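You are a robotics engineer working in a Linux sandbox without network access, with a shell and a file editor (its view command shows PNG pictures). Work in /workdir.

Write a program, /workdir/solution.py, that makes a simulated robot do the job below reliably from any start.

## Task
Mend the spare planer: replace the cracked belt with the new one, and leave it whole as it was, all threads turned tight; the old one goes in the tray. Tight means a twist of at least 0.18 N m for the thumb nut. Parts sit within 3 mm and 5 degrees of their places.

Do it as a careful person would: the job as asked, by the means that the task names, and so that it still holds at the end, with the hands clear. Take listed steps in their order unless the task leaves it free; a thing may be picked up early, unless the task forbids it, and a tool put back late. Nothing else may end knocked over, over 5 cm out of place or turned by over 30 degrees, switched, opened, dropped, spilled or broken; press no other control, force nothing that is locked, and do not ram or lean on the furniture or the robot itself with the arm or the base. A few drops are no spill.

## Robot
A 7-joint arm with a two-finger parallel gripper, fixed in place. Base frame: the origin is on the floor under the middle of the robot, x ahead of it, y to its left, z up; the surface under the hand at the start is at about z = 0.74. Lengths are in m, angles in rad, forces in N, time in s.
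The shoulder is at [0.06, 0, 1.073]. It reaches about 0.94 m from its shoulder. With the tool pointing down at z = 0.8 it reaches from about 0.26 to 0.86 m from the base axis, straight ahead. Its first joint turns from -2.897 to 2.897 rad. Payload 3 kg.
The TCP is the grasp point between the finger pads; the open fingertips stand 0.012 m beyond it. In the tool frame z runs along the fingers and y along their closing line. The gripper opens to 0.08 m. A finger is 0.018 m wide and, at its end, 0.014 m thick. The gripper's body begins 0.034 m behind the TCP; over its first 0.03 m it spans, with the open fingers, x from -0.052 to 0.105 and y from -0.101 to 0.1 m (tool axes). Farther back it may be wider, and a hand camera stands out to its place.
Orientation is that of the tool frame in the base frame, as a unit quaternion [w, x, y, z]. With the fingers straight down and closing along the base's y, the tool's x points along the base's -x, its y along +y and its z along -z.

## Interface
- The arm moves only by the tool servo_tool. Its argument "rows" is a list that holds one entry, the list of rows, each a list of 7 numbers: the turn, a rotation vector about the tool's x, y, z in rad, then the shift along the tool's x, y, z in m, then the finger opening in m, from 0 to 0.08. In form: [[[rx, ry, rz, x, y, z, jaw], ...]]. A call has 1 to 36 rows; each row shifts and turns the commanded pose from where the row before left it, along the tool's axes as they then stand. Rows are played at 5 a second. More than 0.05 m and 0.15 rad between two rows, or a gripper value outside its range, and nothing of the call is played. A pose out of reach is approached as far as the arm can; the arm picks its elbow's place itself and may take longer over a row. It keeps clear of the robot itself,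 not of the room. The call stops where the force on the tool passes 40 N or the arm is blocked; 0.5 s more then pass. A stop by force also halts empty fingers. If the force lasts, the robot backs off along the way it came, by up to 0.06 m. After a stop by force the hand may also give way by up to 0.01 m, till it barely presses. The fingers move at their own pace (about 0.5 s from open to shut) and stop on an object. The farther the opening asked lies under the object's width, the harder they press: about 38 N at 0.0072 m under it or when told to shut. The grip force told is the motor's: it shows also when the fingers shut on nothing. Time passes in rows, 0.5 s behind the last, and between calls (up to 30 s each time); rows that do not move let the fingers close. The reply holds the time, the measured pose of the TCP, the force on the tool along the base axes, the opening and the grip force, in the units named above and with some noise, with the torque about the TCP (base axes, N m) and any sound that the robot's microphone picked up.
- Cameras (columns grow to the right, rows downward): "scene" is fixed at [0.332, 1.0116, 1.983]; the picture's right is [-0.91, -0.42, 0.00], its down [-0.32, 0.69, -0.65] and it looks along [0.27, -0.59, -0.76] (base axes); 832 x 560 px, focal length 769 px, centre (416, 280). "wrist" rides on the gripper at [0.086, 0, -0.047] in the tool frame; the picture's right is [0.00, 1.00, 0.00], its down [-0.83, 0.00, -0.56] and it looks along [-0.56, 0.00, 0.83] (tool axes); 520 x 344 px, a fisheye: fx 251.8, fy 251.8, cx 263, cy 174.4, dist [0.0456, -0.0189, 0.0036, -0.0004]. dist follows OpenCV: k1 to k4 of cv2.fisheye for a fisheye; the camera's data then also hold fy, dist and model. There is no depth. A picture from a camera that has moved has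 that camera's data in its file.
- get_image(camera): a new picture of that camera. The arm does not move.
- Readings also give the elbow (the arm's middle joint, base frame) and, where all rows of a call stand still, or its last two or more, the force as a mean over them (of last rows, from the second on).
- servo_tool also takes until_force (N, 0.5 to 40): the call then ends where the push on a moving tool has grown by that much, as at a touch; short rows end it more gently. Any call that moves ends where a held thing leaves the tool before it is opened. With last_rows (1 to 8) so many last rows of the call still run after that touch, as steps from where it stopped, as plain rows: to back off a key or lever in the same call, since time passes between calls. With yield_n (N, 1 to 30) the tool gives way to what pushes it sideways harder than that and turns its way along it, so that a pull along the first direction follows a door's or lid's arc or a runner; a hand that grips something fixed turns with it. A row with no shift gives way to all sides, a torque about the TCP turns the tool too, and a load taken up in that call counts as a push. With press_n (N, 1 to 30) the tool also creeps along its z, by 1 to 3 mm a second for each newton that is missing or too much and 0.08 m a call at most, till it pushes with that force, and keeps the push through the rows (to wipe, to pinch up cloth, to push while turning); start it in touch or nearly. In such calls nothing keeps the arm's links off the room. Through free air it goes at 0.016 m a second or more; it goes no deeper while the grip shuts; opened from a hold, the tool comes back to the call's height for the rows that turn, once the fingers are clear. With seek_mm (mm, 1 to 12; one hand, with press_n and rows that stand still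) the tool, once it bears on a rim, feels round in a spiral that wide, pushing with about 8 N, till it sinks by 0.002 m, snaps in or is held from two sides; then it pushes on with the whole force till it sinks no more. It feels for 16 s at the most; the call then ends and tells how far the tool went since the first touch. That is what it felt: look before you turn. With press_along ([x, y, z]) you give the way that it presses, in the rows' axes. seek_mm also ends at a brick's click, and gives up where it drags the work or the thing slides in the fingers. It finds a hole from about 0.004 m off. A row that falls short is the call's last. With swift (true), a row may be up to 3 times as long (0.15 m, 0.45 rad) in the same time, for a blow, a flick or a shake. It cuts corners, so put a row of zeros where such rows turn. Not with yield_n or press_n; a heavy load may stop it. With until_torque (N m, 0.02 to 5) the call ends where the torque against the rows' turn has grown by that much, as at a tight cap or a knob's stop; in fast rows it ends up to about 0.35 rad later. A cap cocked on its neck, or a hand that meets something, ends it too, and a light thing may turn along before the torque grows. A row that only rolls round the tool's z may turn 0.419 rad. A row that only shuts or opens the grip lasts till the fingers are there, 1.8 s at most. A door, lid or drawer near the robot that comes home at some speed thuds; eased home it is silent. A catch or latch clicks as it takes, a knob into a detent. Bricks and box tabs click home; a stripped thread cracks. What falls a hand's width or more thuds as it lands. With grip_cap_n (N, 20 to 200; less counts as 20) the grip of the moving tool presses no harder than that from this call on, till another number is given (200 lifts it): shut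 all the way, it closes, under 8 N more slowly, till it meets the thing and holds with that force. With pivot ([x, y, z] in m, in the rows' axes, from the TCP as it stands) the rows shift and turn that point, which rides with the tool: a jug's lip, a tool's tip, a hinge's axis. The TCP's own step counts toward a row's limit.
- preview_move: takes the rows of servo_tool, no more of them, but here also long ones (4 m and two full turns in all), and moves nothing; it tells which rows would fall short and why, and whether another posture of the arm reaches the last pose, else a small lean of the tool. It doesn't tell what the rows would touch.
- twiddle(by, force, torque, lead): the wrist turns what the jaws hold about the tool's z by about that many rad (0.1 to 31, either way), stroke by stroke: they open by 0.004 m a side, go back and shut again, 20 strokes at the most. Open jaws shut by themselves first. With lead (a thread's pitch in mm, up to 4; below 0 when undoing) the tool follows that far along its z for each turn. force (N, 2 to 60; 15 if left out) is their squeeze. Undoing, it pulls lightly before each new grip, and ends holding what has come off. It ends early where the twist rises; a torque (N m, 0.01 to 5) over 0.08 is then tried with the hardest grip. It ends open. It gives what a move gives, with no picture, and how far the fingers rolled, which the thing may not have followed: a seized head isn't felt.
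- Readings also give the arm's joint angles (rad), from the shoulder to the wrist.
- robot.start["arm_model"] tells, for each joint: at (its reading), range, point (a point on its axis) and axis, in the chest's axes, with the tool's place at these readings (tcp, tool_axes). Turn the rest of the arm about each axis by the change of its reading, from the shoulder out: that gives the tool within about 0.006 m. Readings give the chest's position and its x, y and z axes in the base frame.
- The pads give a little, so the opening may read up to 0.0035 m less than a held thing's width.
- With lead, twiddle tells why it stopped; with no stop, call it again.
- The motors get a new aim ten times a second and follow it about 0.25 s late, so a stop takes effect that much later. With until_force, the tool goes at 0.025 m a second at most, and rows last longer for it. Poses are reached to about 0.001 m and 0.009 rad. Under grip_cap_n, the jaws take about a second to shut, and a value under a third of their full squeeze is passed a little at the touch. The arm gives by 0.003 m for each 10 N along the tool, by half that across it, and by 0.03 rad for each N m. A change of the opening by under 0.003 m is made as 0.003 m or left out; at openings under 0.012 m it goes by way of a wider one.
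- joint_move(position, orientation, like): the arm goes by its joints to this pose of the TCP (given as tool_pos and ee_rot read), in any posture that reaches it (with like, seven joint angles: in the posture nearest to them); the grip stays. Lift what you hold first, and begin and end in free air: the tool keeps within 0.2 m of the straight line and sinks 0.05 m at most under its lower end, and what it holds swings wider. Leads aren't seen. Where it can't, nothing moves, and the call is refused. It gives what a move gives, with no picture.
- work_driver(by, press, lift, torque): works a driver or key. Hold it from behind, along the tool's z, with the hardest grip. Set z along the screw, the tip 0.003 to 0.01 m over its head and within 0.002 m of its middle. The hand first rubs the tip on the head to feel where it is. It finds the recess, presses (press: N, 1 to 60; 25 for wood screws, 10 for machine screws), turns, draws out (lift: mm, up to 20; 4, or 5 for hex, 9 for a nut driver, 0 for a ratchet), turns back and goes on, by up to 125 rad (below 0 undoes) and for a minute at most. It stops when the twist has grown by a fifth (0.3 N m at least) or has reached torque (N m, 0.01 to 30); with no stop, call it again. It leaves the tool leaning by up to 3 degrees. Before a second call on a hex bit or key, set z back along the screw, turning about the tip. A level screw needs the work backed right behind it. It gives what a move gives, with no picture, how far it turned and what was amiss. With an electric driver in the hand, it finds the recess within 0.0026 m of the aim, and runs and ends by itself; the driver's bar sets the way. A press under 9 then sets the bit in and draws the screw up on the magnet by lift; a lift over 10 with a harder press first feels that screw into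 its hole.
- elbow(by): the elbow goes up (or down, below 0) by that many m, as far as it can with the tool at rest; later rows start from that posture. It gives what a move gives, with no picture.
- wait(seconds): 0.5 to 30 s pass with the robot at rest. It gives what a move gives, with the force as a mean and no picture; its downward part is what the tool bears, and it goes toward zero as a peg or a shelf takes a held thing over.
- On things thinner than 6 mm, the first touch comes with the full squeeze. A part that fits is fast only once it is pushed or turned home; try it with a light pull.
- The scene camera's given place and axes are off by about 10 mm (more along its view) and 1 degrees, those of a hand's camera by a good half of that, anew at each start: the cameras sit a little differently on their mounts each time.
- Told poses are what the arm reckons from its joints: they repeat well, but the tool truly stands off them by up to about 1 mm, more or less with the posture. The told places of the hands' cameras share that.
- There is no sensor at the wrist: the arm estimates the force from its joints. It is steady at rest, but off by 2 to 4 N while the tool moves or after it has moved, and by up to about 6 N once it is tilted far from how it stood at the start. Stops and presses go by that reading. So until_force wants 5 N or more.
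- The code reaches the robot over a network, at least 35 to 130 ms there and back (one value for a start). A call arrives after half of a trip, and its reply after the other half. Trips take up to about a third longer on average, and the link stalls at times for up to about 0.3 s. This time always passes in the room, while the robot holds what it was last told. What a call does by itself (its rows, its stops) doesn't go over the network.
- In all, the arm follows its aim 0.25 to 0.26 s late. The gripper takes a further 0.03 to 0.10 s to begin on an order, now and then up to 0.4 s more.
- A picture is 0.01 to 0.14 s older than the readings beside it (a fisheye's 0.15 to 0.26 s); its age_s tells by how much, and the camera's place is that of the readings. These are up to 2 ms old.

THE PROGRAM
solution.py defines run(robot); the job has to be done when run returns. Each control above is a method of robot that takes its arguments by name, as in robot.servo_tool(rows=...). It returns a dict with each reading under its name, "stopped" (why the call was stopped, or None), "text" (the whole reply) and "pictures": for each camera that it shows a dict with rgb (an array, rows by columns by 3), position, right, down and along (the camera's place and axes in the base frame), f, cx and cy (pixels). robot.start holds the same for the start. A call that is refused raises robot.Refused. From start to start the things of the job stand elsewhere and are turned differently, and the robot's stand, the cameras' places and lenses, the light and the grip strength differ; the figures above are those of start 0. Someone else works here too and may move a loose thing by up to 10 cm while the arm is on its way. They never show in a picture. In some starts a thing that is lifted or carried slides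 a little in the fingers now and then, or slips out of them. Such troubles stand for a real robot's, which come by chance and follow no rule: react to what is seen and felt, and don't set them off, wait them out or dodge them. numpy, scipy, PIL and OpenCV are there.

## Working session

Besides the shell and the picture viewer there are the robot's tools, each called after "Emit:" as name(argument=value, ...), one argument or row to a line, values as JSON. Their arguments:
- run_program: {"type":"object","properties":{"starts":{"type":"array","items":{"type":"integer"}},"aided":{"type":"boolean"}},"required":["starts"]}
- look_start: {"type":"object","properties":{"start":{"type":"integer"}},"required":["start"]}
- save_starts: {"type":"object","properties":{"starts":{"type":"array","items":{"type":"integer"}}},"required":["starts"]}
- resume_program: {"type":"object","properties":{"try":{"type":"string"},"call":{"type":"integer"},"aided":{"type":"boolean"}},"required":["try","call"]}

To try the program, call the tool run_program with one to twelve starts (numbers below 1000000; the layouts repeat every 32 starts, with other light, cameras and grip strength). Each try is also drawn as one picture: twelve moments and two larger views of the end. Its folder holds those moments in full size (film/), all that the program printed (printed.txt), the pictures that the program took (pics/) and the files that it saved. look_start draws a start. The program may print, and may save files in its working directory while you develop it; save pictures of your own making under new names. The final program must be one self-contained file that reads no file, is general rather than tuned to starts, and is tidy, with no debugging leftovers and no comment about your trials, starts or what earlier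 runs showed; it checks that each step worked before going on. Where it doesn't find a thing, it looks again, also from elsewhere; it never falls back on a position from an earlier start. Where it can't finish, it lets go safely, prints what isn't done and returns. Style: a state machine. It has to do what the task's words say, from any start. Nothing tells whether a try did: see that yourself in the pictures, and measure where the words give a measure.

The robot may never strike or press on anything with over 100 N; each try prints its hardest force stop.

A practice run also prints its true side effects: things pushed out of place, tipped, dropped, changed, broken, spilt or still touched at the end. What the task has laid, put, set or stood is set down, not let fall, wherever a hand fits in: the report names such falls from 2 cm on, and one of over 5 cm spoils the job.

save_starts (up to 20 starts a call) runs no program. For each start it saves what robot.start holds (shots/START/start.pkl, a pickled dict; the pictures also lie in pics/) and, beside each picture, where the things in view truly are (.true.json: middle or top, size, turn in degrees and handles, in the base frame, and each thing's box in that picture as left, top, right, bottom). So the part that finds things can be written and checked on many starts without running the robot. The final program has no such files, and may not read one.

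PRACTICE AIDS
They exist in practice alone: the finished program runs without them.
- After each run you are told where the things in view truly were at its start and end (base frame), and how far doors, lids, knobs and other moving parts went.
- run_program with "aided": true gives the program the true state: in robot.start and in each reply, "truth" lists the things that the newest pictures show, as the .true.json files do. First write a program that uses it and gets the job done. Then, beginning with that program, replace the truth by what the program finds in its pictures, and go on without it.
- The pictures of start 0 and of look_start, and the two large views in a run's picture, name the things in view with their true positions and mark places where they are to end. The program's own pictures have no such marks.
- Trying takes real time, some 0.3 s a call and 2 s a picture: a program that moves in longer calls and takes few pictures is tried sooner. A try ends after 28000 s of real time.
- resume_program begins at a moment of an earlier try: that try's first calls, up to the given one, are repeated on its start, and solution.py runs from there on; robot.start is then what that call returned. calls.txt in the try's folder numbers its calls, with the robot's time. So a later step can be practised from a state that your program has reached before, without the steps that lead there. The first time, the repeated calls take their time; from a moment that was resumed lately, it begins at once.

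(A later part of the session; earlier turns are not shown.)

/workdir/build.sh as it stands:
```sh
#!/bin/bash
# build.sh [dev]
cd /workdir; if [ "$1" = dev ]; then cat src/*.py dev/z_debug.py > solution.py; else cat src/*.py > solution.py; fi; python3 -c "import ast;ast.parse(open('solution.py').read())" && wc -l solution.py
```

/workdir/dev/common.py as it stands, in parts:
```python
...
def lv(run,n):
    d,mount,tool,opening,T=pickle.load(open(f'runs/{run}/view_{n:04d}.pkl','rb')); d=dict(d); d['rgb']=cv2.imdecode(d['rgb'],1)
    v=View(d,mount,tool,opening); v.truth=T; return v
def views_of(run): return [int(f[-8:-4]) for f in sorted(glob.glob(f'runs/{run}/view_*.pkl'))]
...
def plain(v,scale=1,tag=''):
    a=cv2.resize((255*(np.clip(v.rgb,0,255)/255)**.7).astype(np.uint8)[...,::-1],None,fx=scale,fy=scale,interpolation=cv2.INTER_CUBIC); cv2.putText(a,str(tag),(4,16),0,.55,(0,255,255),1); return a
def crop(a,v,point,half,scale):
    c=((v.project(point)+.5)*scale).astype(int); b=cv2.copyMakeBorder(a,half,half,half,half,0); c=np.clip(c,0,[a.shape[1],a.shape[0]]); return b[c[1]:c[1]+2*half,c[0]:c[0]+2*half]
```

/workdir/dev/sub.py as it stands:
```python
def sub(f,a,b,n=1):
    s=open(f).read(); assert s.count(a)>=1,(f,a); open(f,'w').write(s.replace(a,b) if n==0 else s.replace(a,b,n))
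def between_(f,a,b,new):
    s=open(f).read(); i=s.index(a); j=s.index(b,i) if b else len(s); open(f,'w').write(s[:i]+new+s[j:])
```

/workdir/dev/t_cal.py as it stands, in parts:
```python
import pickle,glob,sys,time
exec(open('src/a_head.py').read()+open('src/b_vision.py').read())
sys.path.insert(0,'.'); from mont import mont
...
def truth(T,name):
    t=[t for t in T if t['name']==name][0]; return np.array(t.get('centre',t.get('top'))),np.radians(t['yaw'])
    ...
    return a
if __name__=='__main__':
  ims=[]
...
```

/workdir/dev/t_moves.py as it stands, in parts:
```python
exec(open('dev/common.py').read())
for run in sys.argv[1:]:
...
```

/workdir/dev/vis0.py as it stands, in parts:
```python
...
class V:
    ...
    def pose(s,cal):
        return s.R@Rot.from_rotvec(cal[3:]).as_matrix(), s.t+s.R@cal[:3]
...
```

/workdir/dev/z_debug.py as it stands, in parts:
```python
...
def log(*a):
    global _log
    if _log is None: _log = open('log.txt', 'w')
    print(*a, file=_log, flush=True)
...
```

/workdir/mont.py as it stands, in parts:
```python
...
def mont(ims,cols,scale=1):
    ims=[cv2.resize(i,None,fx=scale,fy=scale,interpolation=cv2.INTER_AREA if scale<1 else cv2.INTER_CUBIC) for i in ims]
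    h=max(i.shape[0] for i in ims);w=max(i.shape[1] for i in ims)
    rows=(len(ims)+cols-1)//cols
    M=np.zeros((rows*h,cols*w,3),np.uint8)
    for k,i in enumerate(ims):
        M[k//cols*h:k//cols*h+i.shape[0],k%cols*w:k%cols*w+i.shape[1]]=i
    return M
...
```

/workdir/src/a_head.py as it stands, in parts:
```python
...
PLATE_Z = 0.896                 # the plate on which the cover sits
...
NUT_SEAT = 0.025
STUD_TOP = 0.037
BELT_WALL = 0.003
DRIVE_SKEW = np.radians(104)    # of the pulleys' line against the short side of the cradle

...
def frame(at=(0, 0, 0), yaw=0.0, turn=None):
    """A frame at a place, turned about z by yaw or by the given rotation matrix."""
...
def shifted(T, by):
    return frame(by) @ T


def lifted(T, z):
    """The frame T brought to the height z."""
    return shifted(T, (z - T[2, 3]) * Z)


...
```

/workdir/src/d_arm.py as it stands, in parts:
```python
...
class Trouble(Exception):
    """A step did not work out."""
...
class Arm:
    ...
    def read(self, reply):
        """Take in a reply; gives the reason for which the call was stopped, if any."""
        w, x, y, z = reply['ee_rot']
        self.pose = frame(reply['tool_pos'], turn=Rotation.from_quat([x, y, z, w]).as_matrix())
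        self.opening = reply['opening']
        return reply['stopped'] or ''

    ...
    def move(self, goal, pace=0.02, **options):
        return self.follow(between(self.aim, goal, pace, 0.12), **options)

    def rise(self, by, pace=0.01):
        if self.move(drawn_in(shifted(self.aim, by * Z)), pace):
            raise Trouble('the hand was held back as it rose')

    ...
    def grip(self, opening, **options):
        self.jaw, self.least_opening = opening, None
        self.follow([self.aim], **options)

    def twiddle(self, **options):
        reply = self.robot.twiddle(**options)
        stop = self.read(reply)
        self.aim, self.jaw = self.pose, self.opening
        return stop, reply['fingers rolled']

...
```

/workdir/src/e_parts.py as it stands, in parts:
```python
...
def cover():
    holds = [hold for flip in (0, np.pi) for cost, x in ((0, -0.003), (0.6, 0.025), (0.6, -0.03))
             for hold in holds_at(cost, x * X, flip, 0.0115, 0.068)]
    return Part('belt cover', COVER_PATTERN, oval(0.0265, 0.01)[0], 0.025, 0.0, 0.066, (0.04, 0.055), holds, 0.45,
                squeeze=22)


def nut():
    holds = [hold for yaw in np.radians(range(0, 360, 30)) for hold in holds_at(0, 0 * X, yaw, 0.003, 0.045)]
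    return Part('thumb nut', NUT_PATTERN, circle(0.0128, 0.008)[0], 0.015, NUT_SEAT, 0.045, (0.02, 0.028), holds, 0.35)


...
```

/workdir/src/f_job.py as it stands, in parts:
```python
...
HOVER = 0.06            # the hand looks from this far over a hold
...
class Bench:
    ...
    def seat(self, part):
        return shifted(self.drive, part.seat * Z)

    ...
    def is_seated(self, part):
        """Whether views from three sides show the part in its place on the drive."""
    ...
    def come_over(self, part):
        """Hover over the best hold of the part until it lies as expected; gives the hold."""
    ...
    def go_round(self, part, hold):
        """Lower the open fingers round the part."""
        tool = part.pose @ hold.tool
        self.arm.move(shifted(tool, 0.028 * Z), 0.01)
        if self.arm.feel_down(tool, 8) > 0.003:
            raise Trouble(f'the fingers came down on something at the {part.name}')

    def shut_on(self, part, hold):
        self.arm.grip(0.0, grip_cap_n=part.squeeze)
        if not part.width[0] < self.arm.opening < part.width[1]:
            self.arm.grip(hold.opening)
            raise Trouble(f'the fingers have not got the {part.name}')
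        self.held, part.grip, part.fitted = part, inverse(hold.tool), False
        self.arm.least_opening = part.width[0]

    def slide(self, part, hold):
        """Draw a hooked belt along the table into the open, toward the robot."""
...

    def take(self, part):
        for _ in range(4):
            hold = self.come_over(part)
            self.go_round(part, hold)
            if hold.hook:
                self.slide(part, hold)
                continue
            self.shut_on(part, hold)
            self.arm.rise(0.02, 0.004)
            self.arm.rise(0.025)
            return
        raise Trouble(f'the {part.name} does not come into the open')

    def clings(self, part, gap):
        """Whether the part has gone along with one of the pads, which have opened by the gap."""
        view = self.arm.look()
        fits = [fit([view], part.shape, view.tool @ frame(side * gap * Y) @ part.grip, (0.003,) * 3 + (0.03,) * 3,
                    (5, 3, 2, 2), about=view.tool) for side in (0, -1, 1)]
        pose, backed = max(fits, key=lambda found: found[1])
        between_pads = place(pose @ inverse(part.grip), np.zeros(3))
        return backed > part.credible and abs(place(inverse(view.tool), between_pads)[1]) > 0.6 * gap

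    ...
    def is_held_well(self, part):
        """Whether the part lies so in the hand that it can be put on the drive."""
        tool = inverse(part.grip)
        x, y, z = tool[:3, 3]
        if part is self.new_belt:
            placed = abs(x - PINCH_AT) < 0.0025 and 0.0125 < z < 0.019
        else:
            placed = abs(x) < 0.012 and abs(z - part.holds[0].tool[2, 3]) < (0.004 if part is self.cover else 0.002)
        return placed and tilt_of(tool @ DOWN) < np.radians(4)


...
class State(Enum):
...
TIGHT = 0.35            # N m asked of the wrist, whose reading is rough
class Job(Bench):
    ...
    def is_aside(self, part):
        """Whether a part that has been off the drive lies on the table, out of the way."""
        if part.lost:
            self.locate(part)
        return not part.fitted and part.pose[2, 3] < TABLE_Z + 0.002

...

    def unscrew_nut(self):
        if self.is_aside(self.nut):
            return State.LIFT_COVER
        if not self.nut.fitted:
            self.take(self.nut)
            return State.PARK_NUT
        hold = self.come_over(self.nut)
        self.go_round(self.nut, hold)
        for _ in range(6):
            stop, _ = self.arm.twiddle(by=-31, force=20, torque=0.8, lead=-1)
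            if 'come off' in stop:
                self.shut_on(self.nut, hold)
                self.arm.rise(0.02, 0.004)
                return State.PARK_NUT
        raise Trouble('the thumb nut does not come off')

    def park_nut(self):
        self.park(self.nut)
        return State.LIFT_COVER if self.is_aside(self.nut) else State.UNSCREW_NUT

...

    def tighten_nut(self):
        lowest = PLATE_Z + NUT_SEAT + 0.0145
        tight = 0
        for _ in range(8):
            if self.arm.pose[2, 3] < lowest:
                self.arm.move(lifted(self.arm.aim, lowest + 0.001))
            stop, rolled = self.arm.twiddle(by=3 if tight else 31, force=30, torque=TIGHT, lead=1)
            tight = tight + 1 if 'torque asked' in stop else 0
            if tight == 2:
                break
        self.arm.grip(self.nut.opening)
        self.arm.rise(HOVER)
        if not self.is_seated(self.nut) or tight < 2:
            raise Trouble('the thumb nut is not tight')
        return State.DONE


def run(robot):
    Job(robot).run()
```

View /workdir/runs/021_start17/film.png

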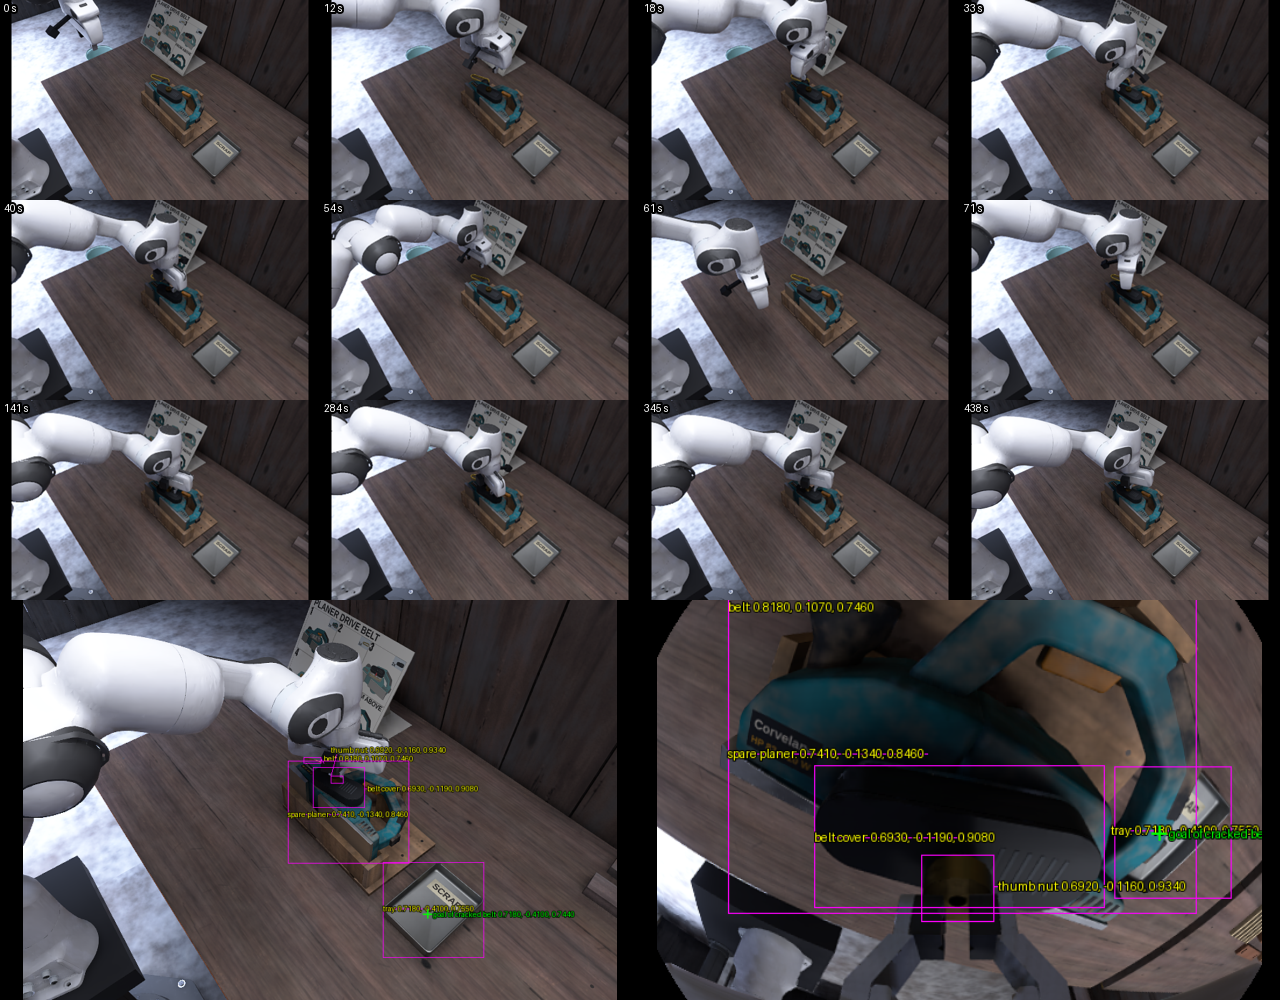

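```bash
cd /workdir && for d in runs/020_*; do echo $d; sed -n '/=== start_nut/,$p' $d/log.txt | grep -E "twidd|put_on|is_seated|===|!|press_n|until_f" | sed -E 's/t=[0-9.]+ p=\[[^,]*,[^,]*, /z=/' | cut -c1-220 | head -16; done; grep -h -B1 -A1 -E "left the tool" runs/020_*/log.txt | cut -c1-220
```

```text
runs/020_start1
=== start_nut (call 197, cpu 7)
  #202 servo 10 {'until_force': 6} z=0.9452] F=[1.4, -0.8, 0.6] w=0.0236 stopped in row 7: the force on the tool changed by as much as was asked; the commanded pose now lies on the row's line, as far along as the tool go
  #203 servo 5 {'press_n': 6, 'seek_mm': 3} z=0.9417] F=[2.1, 1.0, 3.2] w=0.0236 the tool went since the first touch: [0.0006, 0.0001, 0.0] stopped in row 5: it sank and bears again, or is held from two sides; the comman
> put_on ('thumb nut', 5.6)
=== tighten_nut (call 203, cpu 7)
  #204 twidd  {'by': 31, 'force': 30, 'torque': 0.35, 'lead': 1} z=0.9397] F=[0.6, 0.1, 0.8] w=0.0376 fingers rolled: 17.802 strokes: 7
  #205 twidd  {'by': 31, 'force': 30, 'torque': 0.35, 'lead': 1} z=0.9373] F=[-0.3, -0.1, 1.7] w=0.0376 fingers rolled: 15.708 strokes: 6
  #206 twidd  {'by': 31, 'force': 30, 'torque': 0.35, 'lead': 1} z=0.9372] F=[1.6, 1.4, -0.4] w=0.0369 fingers rolled: 4.346 strokes: 4 stopped: the twist at the wrist rose to the torque asked for
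  #207 twidd  {'by': 3, 'force': 30, 'torque': 0.35, 'lead': 1} z=0.9375] F=[-0.9, -0.4, 2.2] w=0.0374 fingers rolled: 3.002 strokes: 4
  #208 twidd  {'by': 31, 'force': 30, 'torque': 0.35, 'lead': 1} z=0.9375] F=[1.0, 0.0, 2.5] w=0.0385 fingers rolled: 0.838 strokes: 2 stopped: the twist at the wrist rose to the torque asked for
  #209 twidd  {'by': 3, 'force': 30, 'torque': 0.35, 'lead': 1} z=0.9376] F=[-0.4, -1.0, 1.4] w=0.0376 fingers rolled: 0.017 strokes: 2 stopped: the twist at the wrist rose to the torque asked for
> is_seated ('thumb nut', True, '[743.3 33.6 921.1 yaw 104.8 tilt 0.0]', '[743.2 33.5 921.0 yaw 104.4 tilt 0.0]')
runs/020_start2
=== start_nut (call 215, cpu 7)
  #220 servo 10 {'until_force': 6} z=0.9479] F=[-0.3, 1.4, 2.0] w=0.0247 stopped in row 6: the force on the tool changed by as much as was asked; the commanded pose now lies on the row's line, as far along as the tool go
  #221 servo 5 {'press_n': 6, 'seek_mm': 3} z=0.9422] F=[-0.2, 0.9, 0.9] w=0.0247 the tool went since the first touch: [-0.0005, -0.0003, -0.0058] stopped in row 5: it sank and bears again, or is held from two sides; the
> put_on ('thumb nut', 6.7)
=== tighten_nut (call 221, cpu 7)
  #222 twidd  {'by': 31, 'force': 30, 'torque': 0.35, 'lead': 1} z=0.9384] F=[-0.1, -0.1, 1.0] w=0.0387 fingers rolled: 17.453 strokes: 7
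  #223 twidd  {'by': 31, 'force': 30, 'torque': 0.35, 'lead': 1} z=0.9367] F=[0.8, 0.7, 0.5] w=0.0377 fingers rolled: 15.708 strokes: 6
  #224 twidd  {'by': 31, 'force': 30, 'torque': 0.35, 'lead': 1} z=0.9364] F=[-0.1, 1.6, 1.1] w=0.0367 fingers rolled: 5.236 strokes: 4 stopped: the twist at the wrist rose to the torque asked for
  #225 twidd  {'by': 3, 'force': 30, 'torque': 0.35, 'lead': 1} z=0.9366] F=[0.9, 1.0, 0.0] w=0.0369 fingers rolled: 0.017 strokes: 2 stopped: the twist at the wrist rose to the torque asked for
> is_seated ('thumb nut', True, '[503.2 548.6 921.3 yaw 149.1 tilt 0.0]', '[503.3 548.8 921.0 yaw 149.1 tilt 0.0]')
runs/020_start3
=== start_nut (call 216, cpu 6)
  #221 servo 10 {'until_force': 6} z=0.9425] F=[-0.9, 0.1, -1.6] w=0.0234 stopped in row 9: the force on the tool changed by as much as was asked; the commanded pose now lies on the row's line, as far along as the tool g
  #222 servo 5 {'press_n': 6, 'seek_mm': 3} z=0.9425] F=[4.4, 6.6, -1.9] w=0.0234 the tool went since the first touch: [0.0009, 0.0002, 0.0]
> put_on ('thumb nut', 5.5)
=== tighten_nut (call 222, cpu 6)
  #223 twidd  {'by': 31, 'force': 30, 'torque': 0.35, 'lead': 1} z=0.9399] F=[1.0, 0.0, -3.4] w=0.0378 fingers rolled: 17.628 strokes: 7
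  #224 twidd  {'by': 31, 'force': 30, 'torque': 0.35, 'lead': 1} z=0.9374] F=[2.2, 0.9, -3.2] w=0.0378 fingers rolled: 15.708 strokes: 6
  #225 twidd  {'by': 31, 'force': 30, 'torque': 0.35, 'lead': 1} z=0.9368] F=[0.2, 1.9, -2.1] w=0.0368 fingers rolled: 4.52 strokes: 4 stopped: the twist at the wrist rose to the torque asked for
  #226 twidd  {'by': 3, 'force': 30, 'torque': 0.35, 'lead': 1} z=0.9366] F=[-1.0, 1.5, -1.6] w=0.0374 fingers rolled: 3.002 strokes: 5
  #227 twidd  {'by': 31, 'force': 30, 'torque': 0.35, 'lead': 1} z=0.9367] F=[0.5, 0.8, -0.4] w=0.0397 fingers rolled: 5.899 strokes: 6 stopped: the twist at the wrist rose to the torque asked for
  #228 twidd  {'by': 3, 'force': 30, 'torque': 0.35, 'lead': 1} z=0.9376] F=[1.7, -0.4, -3.2] w=0.0374 fingers rolled: 3.002 strokes: 7
  #229 twidd  {'by': 31, 'force': 30, 'torque': 0.35, 'lead': 1} z=0.9379] F=[0.2, 0.0, -1.9] w=0.0397 fingers rolled: 6.074 strokes: 5 stopped: the twist at the wrist rose to the torque asked for
  #230 twidd  {'by': 3, 'force': 30, 'torque': 0.35, 'lead': 1} z=0.9387] F=[0.8, 1.4, -2.8] w=0.0371 fingers rolled: 2.985 strokes: 3
> is_seated ('thumb nut', True, '[742.6 -66.5 921.2 yaw 103.6 tilt 0.0]', '[742.7 -66.7 921.0 yaw 103.9 tilt 0.0]')
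=== take_nut (call 242, cpu 7)
  #248 servo 7 {'until_force': 8} z=0.9361] F=[0.7, 2.1, -1.9] w=0.0451
runs/020_start4
=== start_nut (call 200, cpu 6)
  #205 servo 10 {'until_force': 6} z=0.9415] F=[-1.3, -0.3, 0.0] w=0.0248 stopped in row 8: the force on the tool changed by as much as was asked; the commanded pose now lies on the row's line, as far along as the tool g
  #206 servo 5 {'press_n': 6, 'seek_mm': 3} z=0.9415] F=[-1.0, 0.6, 0.0] w=0.0248 the tool went since the first touch: [-0.0001, -0.0001, 0.0] stopped in row 5: it sank and bears again, or is held from two sides; the com
> put_on ('thumb nut', 6.0)
=== tighten_nut (call 206, cpu 7)
  #207 twidd  {'by': 31, 'force': 30, 'torque': 0.35, 'lead': 1} z=0.9394] F=[-0.8, -0.4, 0.3] w=0.0384 fingers rolled: 17.802 strokes: 7
  #208 twidd  {'by': 31, 'force': 30, 'torque': 0.35, 'lead': 1} z=0.9361] F=[-0.1, -0.6, -0.5] w=0.0367 fingers rolled: 15.533 strokes: 6
  #209 twidd  {'by': 31, 'force': 30, 'torque': 0.35, 'lead': 1} z=0.9359] F=[-0.5, 0.2, -0.8] w=0.0377 fingers rolled: 4.8 strokes: 4 stopped: the twist at the wrist rose to the torque asked for
  #210 twidd  {'by': 3, 'force': 30, 'torque': 0.35, 'lead': 1} z=0.9361] F=[1.1, -0.2, -0.8] w=0.0377 fingers rolled: 0.017 strokes: 2 stopped: the twist at the wrist rose to the torque asked for
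> is_seated ('thumb nut', True, '[642.2 476.7 921.2 yaw 149.4 tilt 0.0]', '[642.3 476.5 921.0 yaw 149.3 tilt 0.0]')
runs/020_start5
=== start_nut (call 203, cpu 6)
! put_on: the thumb nut has moved in the fingers
  #215 servo 8 {'until_force': 6} z=0.7581] F=[-2.5, -0.2, 1.5] w=0.0236
=== take_nut (call 222, cpu 7)
  #228 servo 7 {'until_force': 8} z=0.755] F=[-2.1, 0.2, -1.3] w=0.0452
=== start_nut (call 231, cpu 7)
  #236 servo 10 {'until_force': 6} z=0.9484] F=[-3.3, 1.6, 0.5] w=0.0236 stopped in row 6: the force on the tool changed by as much as was asked; the commanded pose now lies on the row's line, as far along as the tool go
  #237 servo 5 {'press_n': 6, 'seek_mm': 3} z=0.9484] F=[-0.2, 2.3, 3.4] w=0.0236 the tool went since the first touch: [0.0019, -0.0027, 0.0]
  #238 servo 5 {'press_n': 6, 'seek_mm': 5} z=0.9457] F=[1.2, -3.9, 3.1] w=0.0236 the tool went since the first touch: [0.002, -0.0052, -0.0026]
> put_on ('thumb nut', 10.5)
  #247 servo 8 {'until_force': 6} z=0.7581] F=[-1.5, -2.3, -0.7] w=0.0232 stopped in row 8: the force on the tool changed by as much as was asked; the commanded pose now lies on the row's line, as far along as the tool g
=== take_nut (call 257, cpu 8)
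  #263 servo 8 {'until_force': 8} z=0.7545] F=[-1.8, 0.2, 0.6] w=0.0452
=== start_nut (call 266, cpu 8)
  #271 servo 10 {'until_force': 6} z=0.9423] F=[-2.9, 0.8, 0.6] w=0.0236 stopped in row 10: the force on the tool changed by as much as was asked; the commanded pose now lies on the row's line, as far along as the tool g
  #272 servo 5 {'press_n': 6, 'seek_mm': 3} z=0.9422] F=[-3.9, -0.3, -0.4] w=0.0236 the tool went since the first touch: [0.0005, 0.0006, 0.0] stopped in row 5: it sank and bears again, or is held from two sides; the com
runs/020_start6
=== start_nut (call 227, cpu 6)
  #232 servo 10 {'until_force': 6} z=0.9477] F=[-0.8, 0.9, 2.5] w=0.0252 stopped in row 6: the force on the tool changed by as much as was asked; the commanded pose now lies on the row's line, as far along as the tool go
  #233 servo 5 {'press_n': 6, 'seek_mm': 3} z=0.9419] F=[1.4, 0.9, -0.1] w=0.0249 the tool went since the first touch: [0.001, 0.0004, -0.0001] stopped in row 5: it sank and bears again, or is held from two sides; the co
> put_on ('thumb nut', 6.4)
=== tighten_nut (call 233, cpu 6)
  #234 twidd  {'by': 31, 'force': 30, 'torque': 0.35, 'lead': 1} z=0.9394] F=[1.0, -0.3, -0.3] w=0.0386 fingers rolled: 17.628 strokes: 7
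  #235 twidd  {'by': 31, 'force': 30, 'torque': 0.35, 'lead': 1} z=0.9365] F=[-2.5, -0.9, 3.0] w=0.0378 fingers rolled: 15.708 strokes: 6
  #236 twidd  {'by': 31, 'force': 30, 'torque': 0.35, 'lead': 1} z=0.9349] F=[0.6, 0.7, 2.2] w=0.0378 fingers rolled: 4.782 strokes: 4 stopped: the twist at the wrist rose to the torque asked for
  #238 twidd  {'by': 3, 'force': 30, 'torque': 0.35, 'lead': 1} z=0.9361] F=[-0.7, -0.5, 1.0] w=0.0378 fingers rolled: 0.017 strokes: 2 stopped: the twist at the wrist rose to the torque asked for
> is_seated ('thumb nut', True, '[792.9 -17.1 921.0 yaw 104.7 tilt 0.0]', '[792.9 -17.2 921.0 yaw 105.3 tilt 0.0]')
  #143 servo 6  t=376.5 p=[0.2163, 0.6457, 0.7748] F=[0.7, 0.8, 0.0] w=0.0021
  #144 servo 3  t=377.1 p=[0.2173, 0.6458, 0.7771] F=[0.0, 0.9, 0.1] w=0.0 stopped in row 1: the held thing left the tool; the commanded pose is now the measured one
  #145 servo 5  t=378.7 p=[0.2178, 0.6456, 0.8167] F=[0.3, 1.1, -0.6] w=0.0
--
  #249 servo 1 {'grip_cap_n': 200} t=912.5 p=[0.743, -0.0659, 0.9358] F=[-0.9, 1.5, -2.3] w=0.0237
  #250 servo 6  t=914.7 p=[0.7442, -0.0661, 0.9588] F=[1.6, 0.9, -0.8] w=0.0 stopped in row 6: the held thing left the tool; the commanded pose is now the measured one
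  #251 servo 5  t=916.2 p=[0.7441, -0.0664, 0.9988] F=[0.3, -0.1, -3.4] w=0.0
--
> choose ('[465.5 353.1 755.0 yaw 15.4 lean [ 0. -0.]]', 0.463, '')
  #55 servo 36  t=264.8 p=[0.4853, 0.3757, 0.8808] F=[-0.8, 1.6, -0.6] w=0.0 heard: thud stopped in row 36: the held thing left the tool; the commanded pose is now the measured one
  #56 servo 5  t=266.4 p=[0.4855, 0.3758, 0.9214] F=[-2.0, 0.4, -2.2] w=0.0
--
=== fit_new_belt (call 131, cpu 5)
  #132 servo 21  t=379.6 p=[0.2787, 0.5894, 0.8278] F=[-2.6, 1.4, -1.3] w=0.0 stopped in row 4: the held thing left the tool; the commanded pose is now the measured one
! put_on: the part has slipped out of the fingers
```

```bash
cd /workdir && cat > dev/drops.py <<'EOF'
exec(open('dev/common.py').read())
import re
def cases(pat='runs/021_*'):
    out=[]
    for d in sorted(glob.glob(pat)):
        for l in open(d+'/log.txt'):
            m=re.match(r'LANDED (.*) \[(.*)\] tilt (\d+) views (\d+) (\d+)',l)
            if m:
                run=d[5:]; a,b=int(m[4]),int(m[5])
                out.append(dict(run=run,name=m[1],at=np.array(m[2].split(),float),tilt=int(m[3]),first=[n for n in views_of(run) if n<=a][-1],views=[n for n in views_of(run) if a<n<=b]))
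    return out
if __name__=='__main__':
    ims=[]
    for c in cases():
        if c['name'] not in sys.argv[1].split(','): continue
        sc=float(sys.argv[2])
        for n in c['views']:
            v=lv(c['run'],n); w=lv(c['run'],c['views'][0])
            t=v.truth.get(c['name']) or w.truth.get(c['name'])
            a=crop(plain(v,sc),v,np.array(t['centre']),130,sc).copy(); cv2.putText(a,f"{c['run'][9:]}/{n} t{c['tilt']}",(4,16),0,.55,(0,255,255),1); ims.append(a)
    cv2.imwrite('v/a.png',mont(ims,6))
EOF
python3 dev/drops.py 'thumb nut' 3
```

```text
(no output)
```

View /workdir/v/a.png

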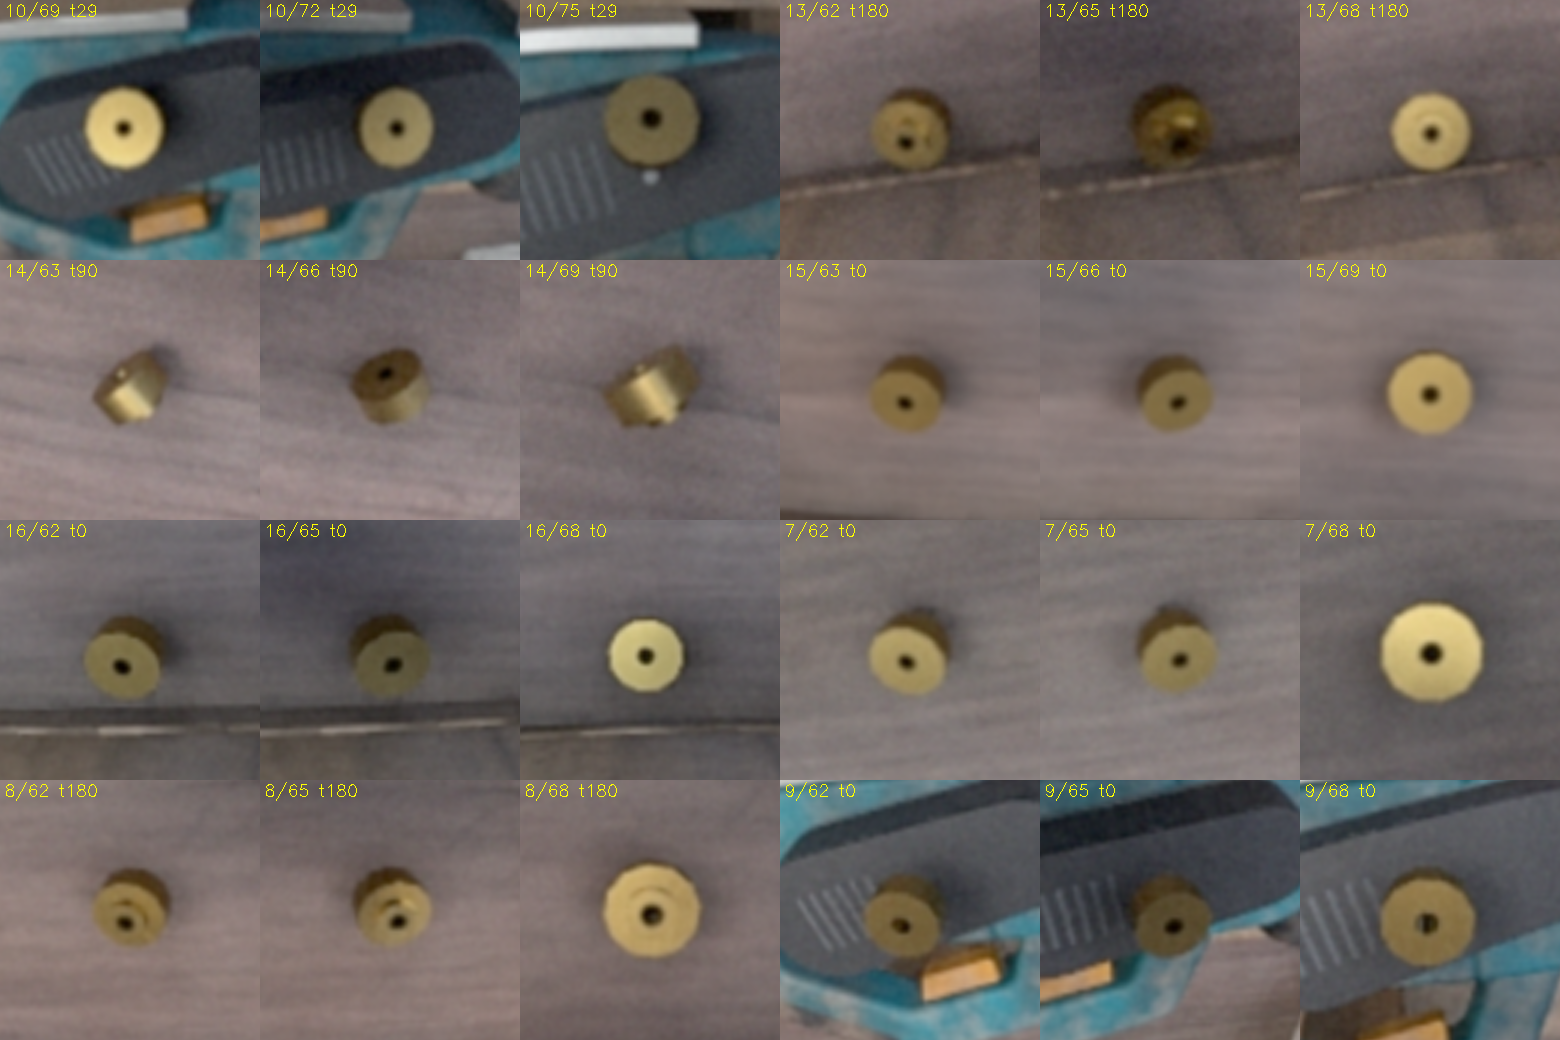

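```bash
cd /workdir && python3 dev/drops.py 'belt cover' 1.0 && cp v/a.png v/b.png && python3 dev/drops.py 'belt,cracked belt' 1.0
```

```text
(no output)
```

View /workdir/v/b.png

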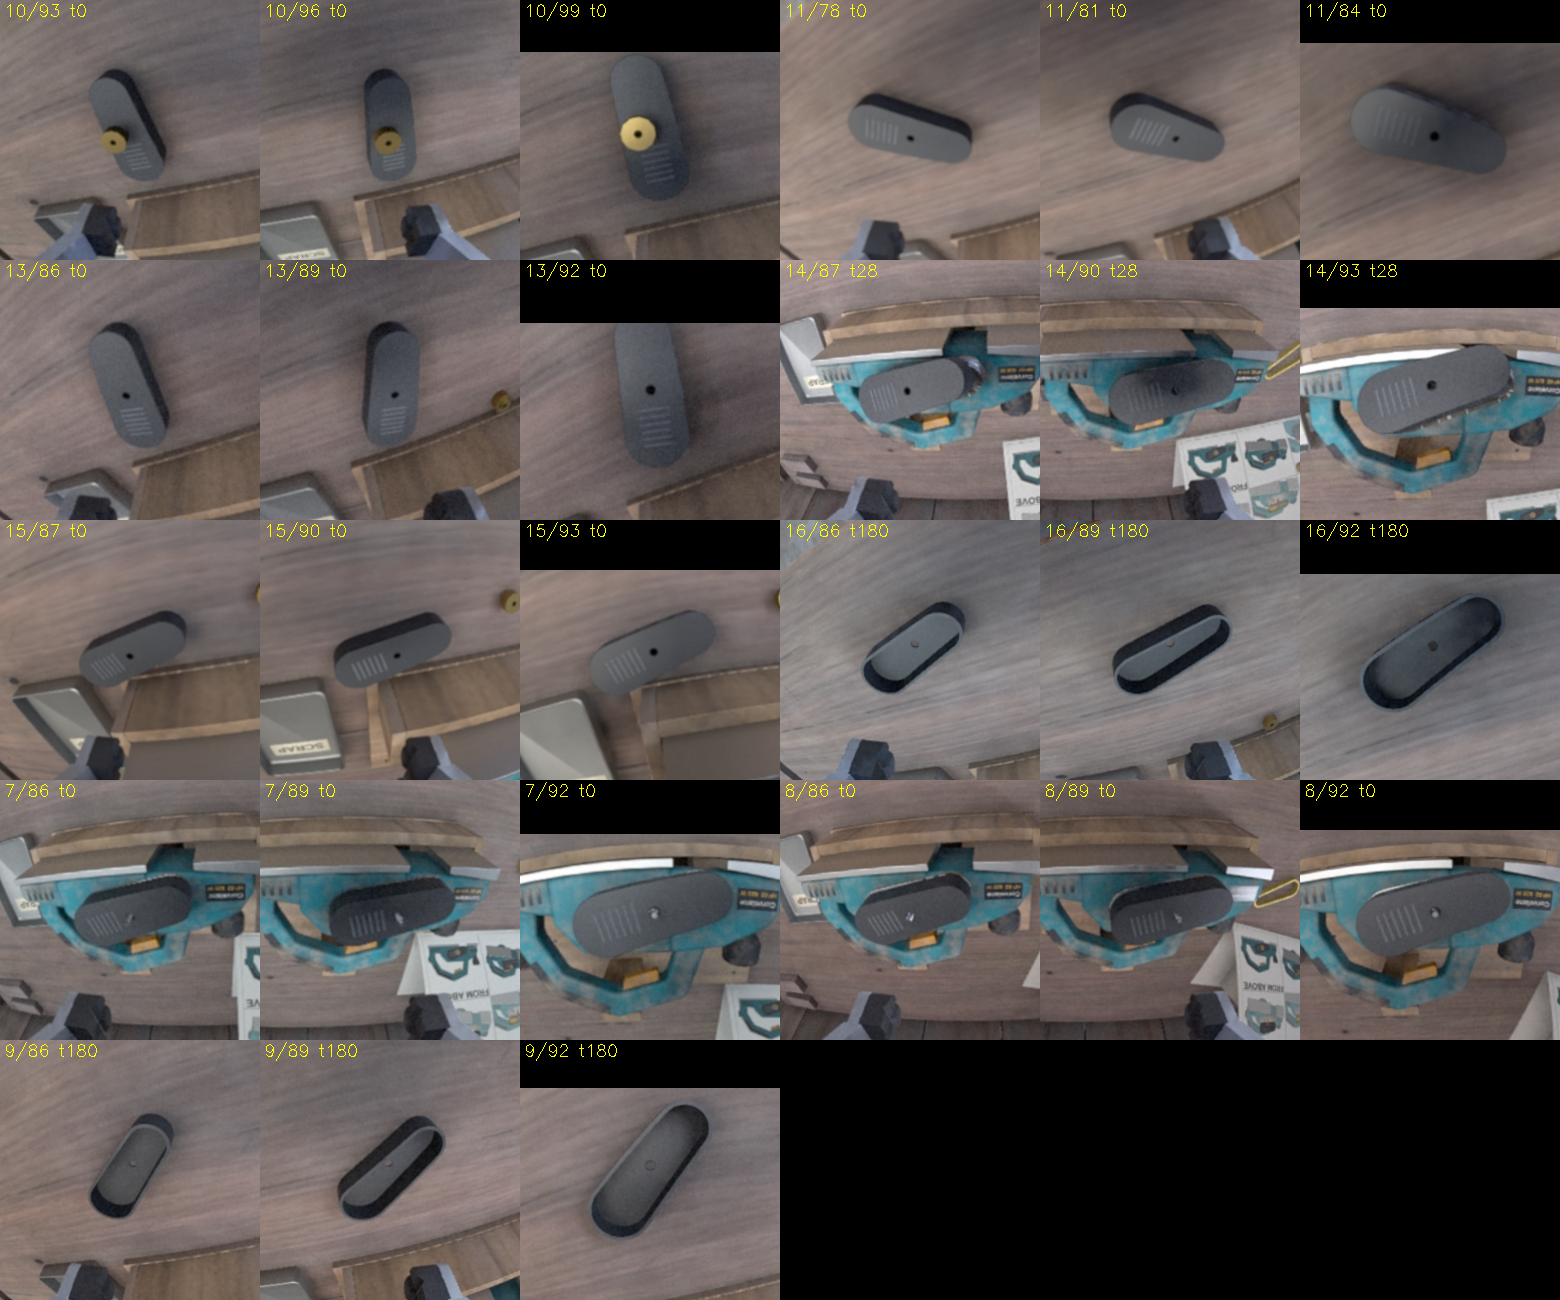

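View /workdir/v/a.png

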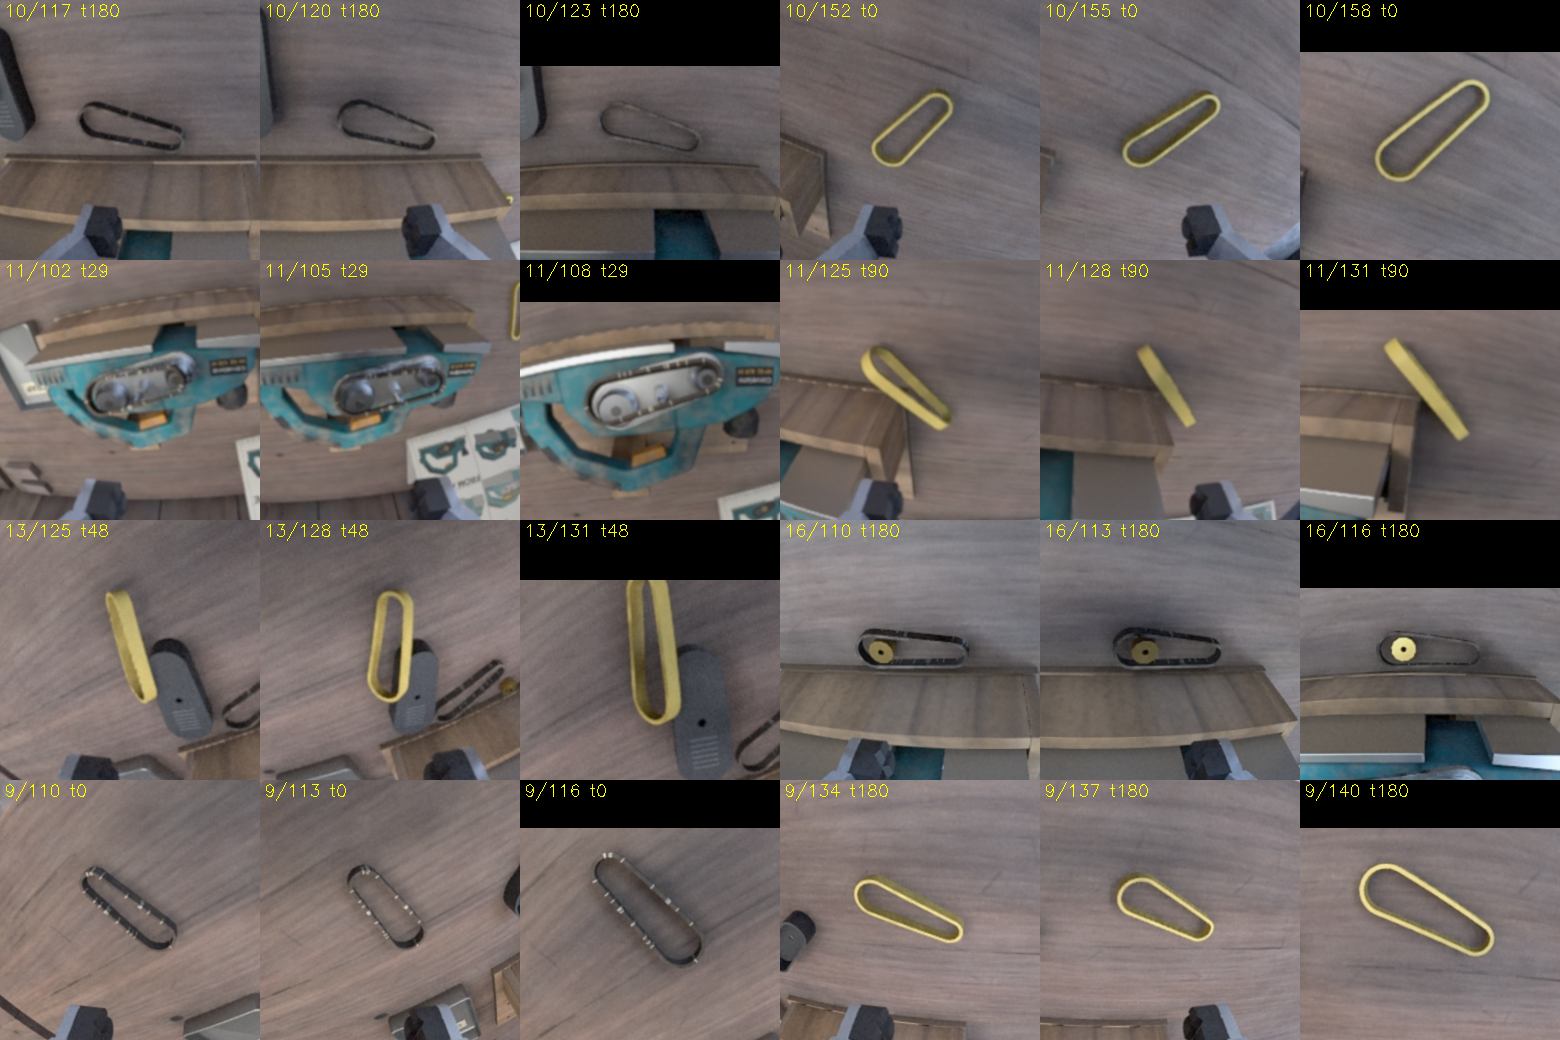

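```bash
cd /workdir && cp -r src dev/src_v1 && cat > /tmp/e.py <<'EOF'
exec(open('dev/sub.py').read())
f='src/f_job.py'
between_(f,"    def unscrew_nut(self):","    def park_nut(self):",'''    def unscrew_nut(self):
        if self.is_aside(self.nut):
            return State.LIFT_COVER
        self.take(self.nut)
        return State.PARK_NUT

''')
between_(f,"    def take(self, part):","    def clings(self",'''    def unscrew(self, hold):
        """Turn the nut off its stud; where the wrist does not tell that it is off, a light pull does."""
        loose = shifted(self.seat(self.nut), THREAD * Z) @ hold.tool
        for _ in range(7):
            stop, _ = self.arm.twiddle(by=-31, force=20, torque=0.8, lead=-1)
            if 'come off' not in stop:
                if self.arm.pose[2, 3] < loose[2, 3] + 0.002:
                    continue
                self.arm.move(frame(loose[:3, 3], turn=self.arm.aim[:3, :3]), 0.003)
            self.shut_on(self.nut, hold)
            if not self.arm.move(shifted(self.arm.aim, 0.012 * Z), 0.003, until_force=12):
                return
            self.arm.grip(hold.opening)
            self.held = None
            self.arm.move(frame(loose[:3, 3] - 0.001 * Z, turn=self.arm.aim[:3, :3]), 0.003)
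        raise Trouble('the thumb nut does not come off')

    def take(self, part):
        for _ in range(4):
            hold = self.come_over(part)
            self.go_round(part, hold)
            if hold.hook:
                self.slide(part, hold)
                continue
            if part is self.nut and part.fitted:
                self.unscrew(hold)
            else:
                self.shut_on(part, hold)
            self.arm.rise(0.02, 0.004)
            self.arm.rise(0.015)
            return
        raise Trouble(f'the {part.name} does not come into the open')

''')
between_(f,"    def tighten_nut(self):","def run(robot)",'''    def turn_nut(self, by, torque):
        """Turn the nut on, with the fingertips clear of the cover; gives whether the twist rose to the torque."""
        lowest = PLATE_Z + NUT_SEAT + 0.0145
        if self.arm.pose[2, 3] < lowest:
            self.arm.move(lifted(self.arm.aim, lowest + 0.001))
        return 'torque asked' in self.arm.twiddle(by=by, force=30, torque=torque, lead=1)[0]

    def tighten_nut(self):
        tight = any(self.turn_nut(31, torque) for torque in (TIGHT,) * 4 + (0.85 * TIGHT,) * 2)
        self.turn_nut(0.5, TIGHT)
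        self.arm.grip(self.nut.opening)
        self.arm.rise(HOVER)
        if not self.is_seated(self.nut) or not tight:
            raise Trouble('the thumb nut is not tight')
        return State.DONE


''')
sub('src/a_head.py',"STUD_TOP = 0.037\n","STUD_TOP = 0.037\nTHREAD = 0.006                  # how far the nut travels on its thread\n")
sub('src/e_parts.py',"flip, 0.0115, 0.068","flip, 0.007, 0.068")
sub(f,"placed = abs(x) < 0.012 and abs(z - part.holds[0].tool[2, 3]) < (0.004 if part is self.cover else 0.002)","placed = abs(x) < 0.012 and -0.002 < z - part.holds[0].tool[2, 3] < (0.012 if part is self.cover else 0.005)")
EOF
python3 /tmp/e.py && ./build.sh dev
```

```text
1581 solution.py
```

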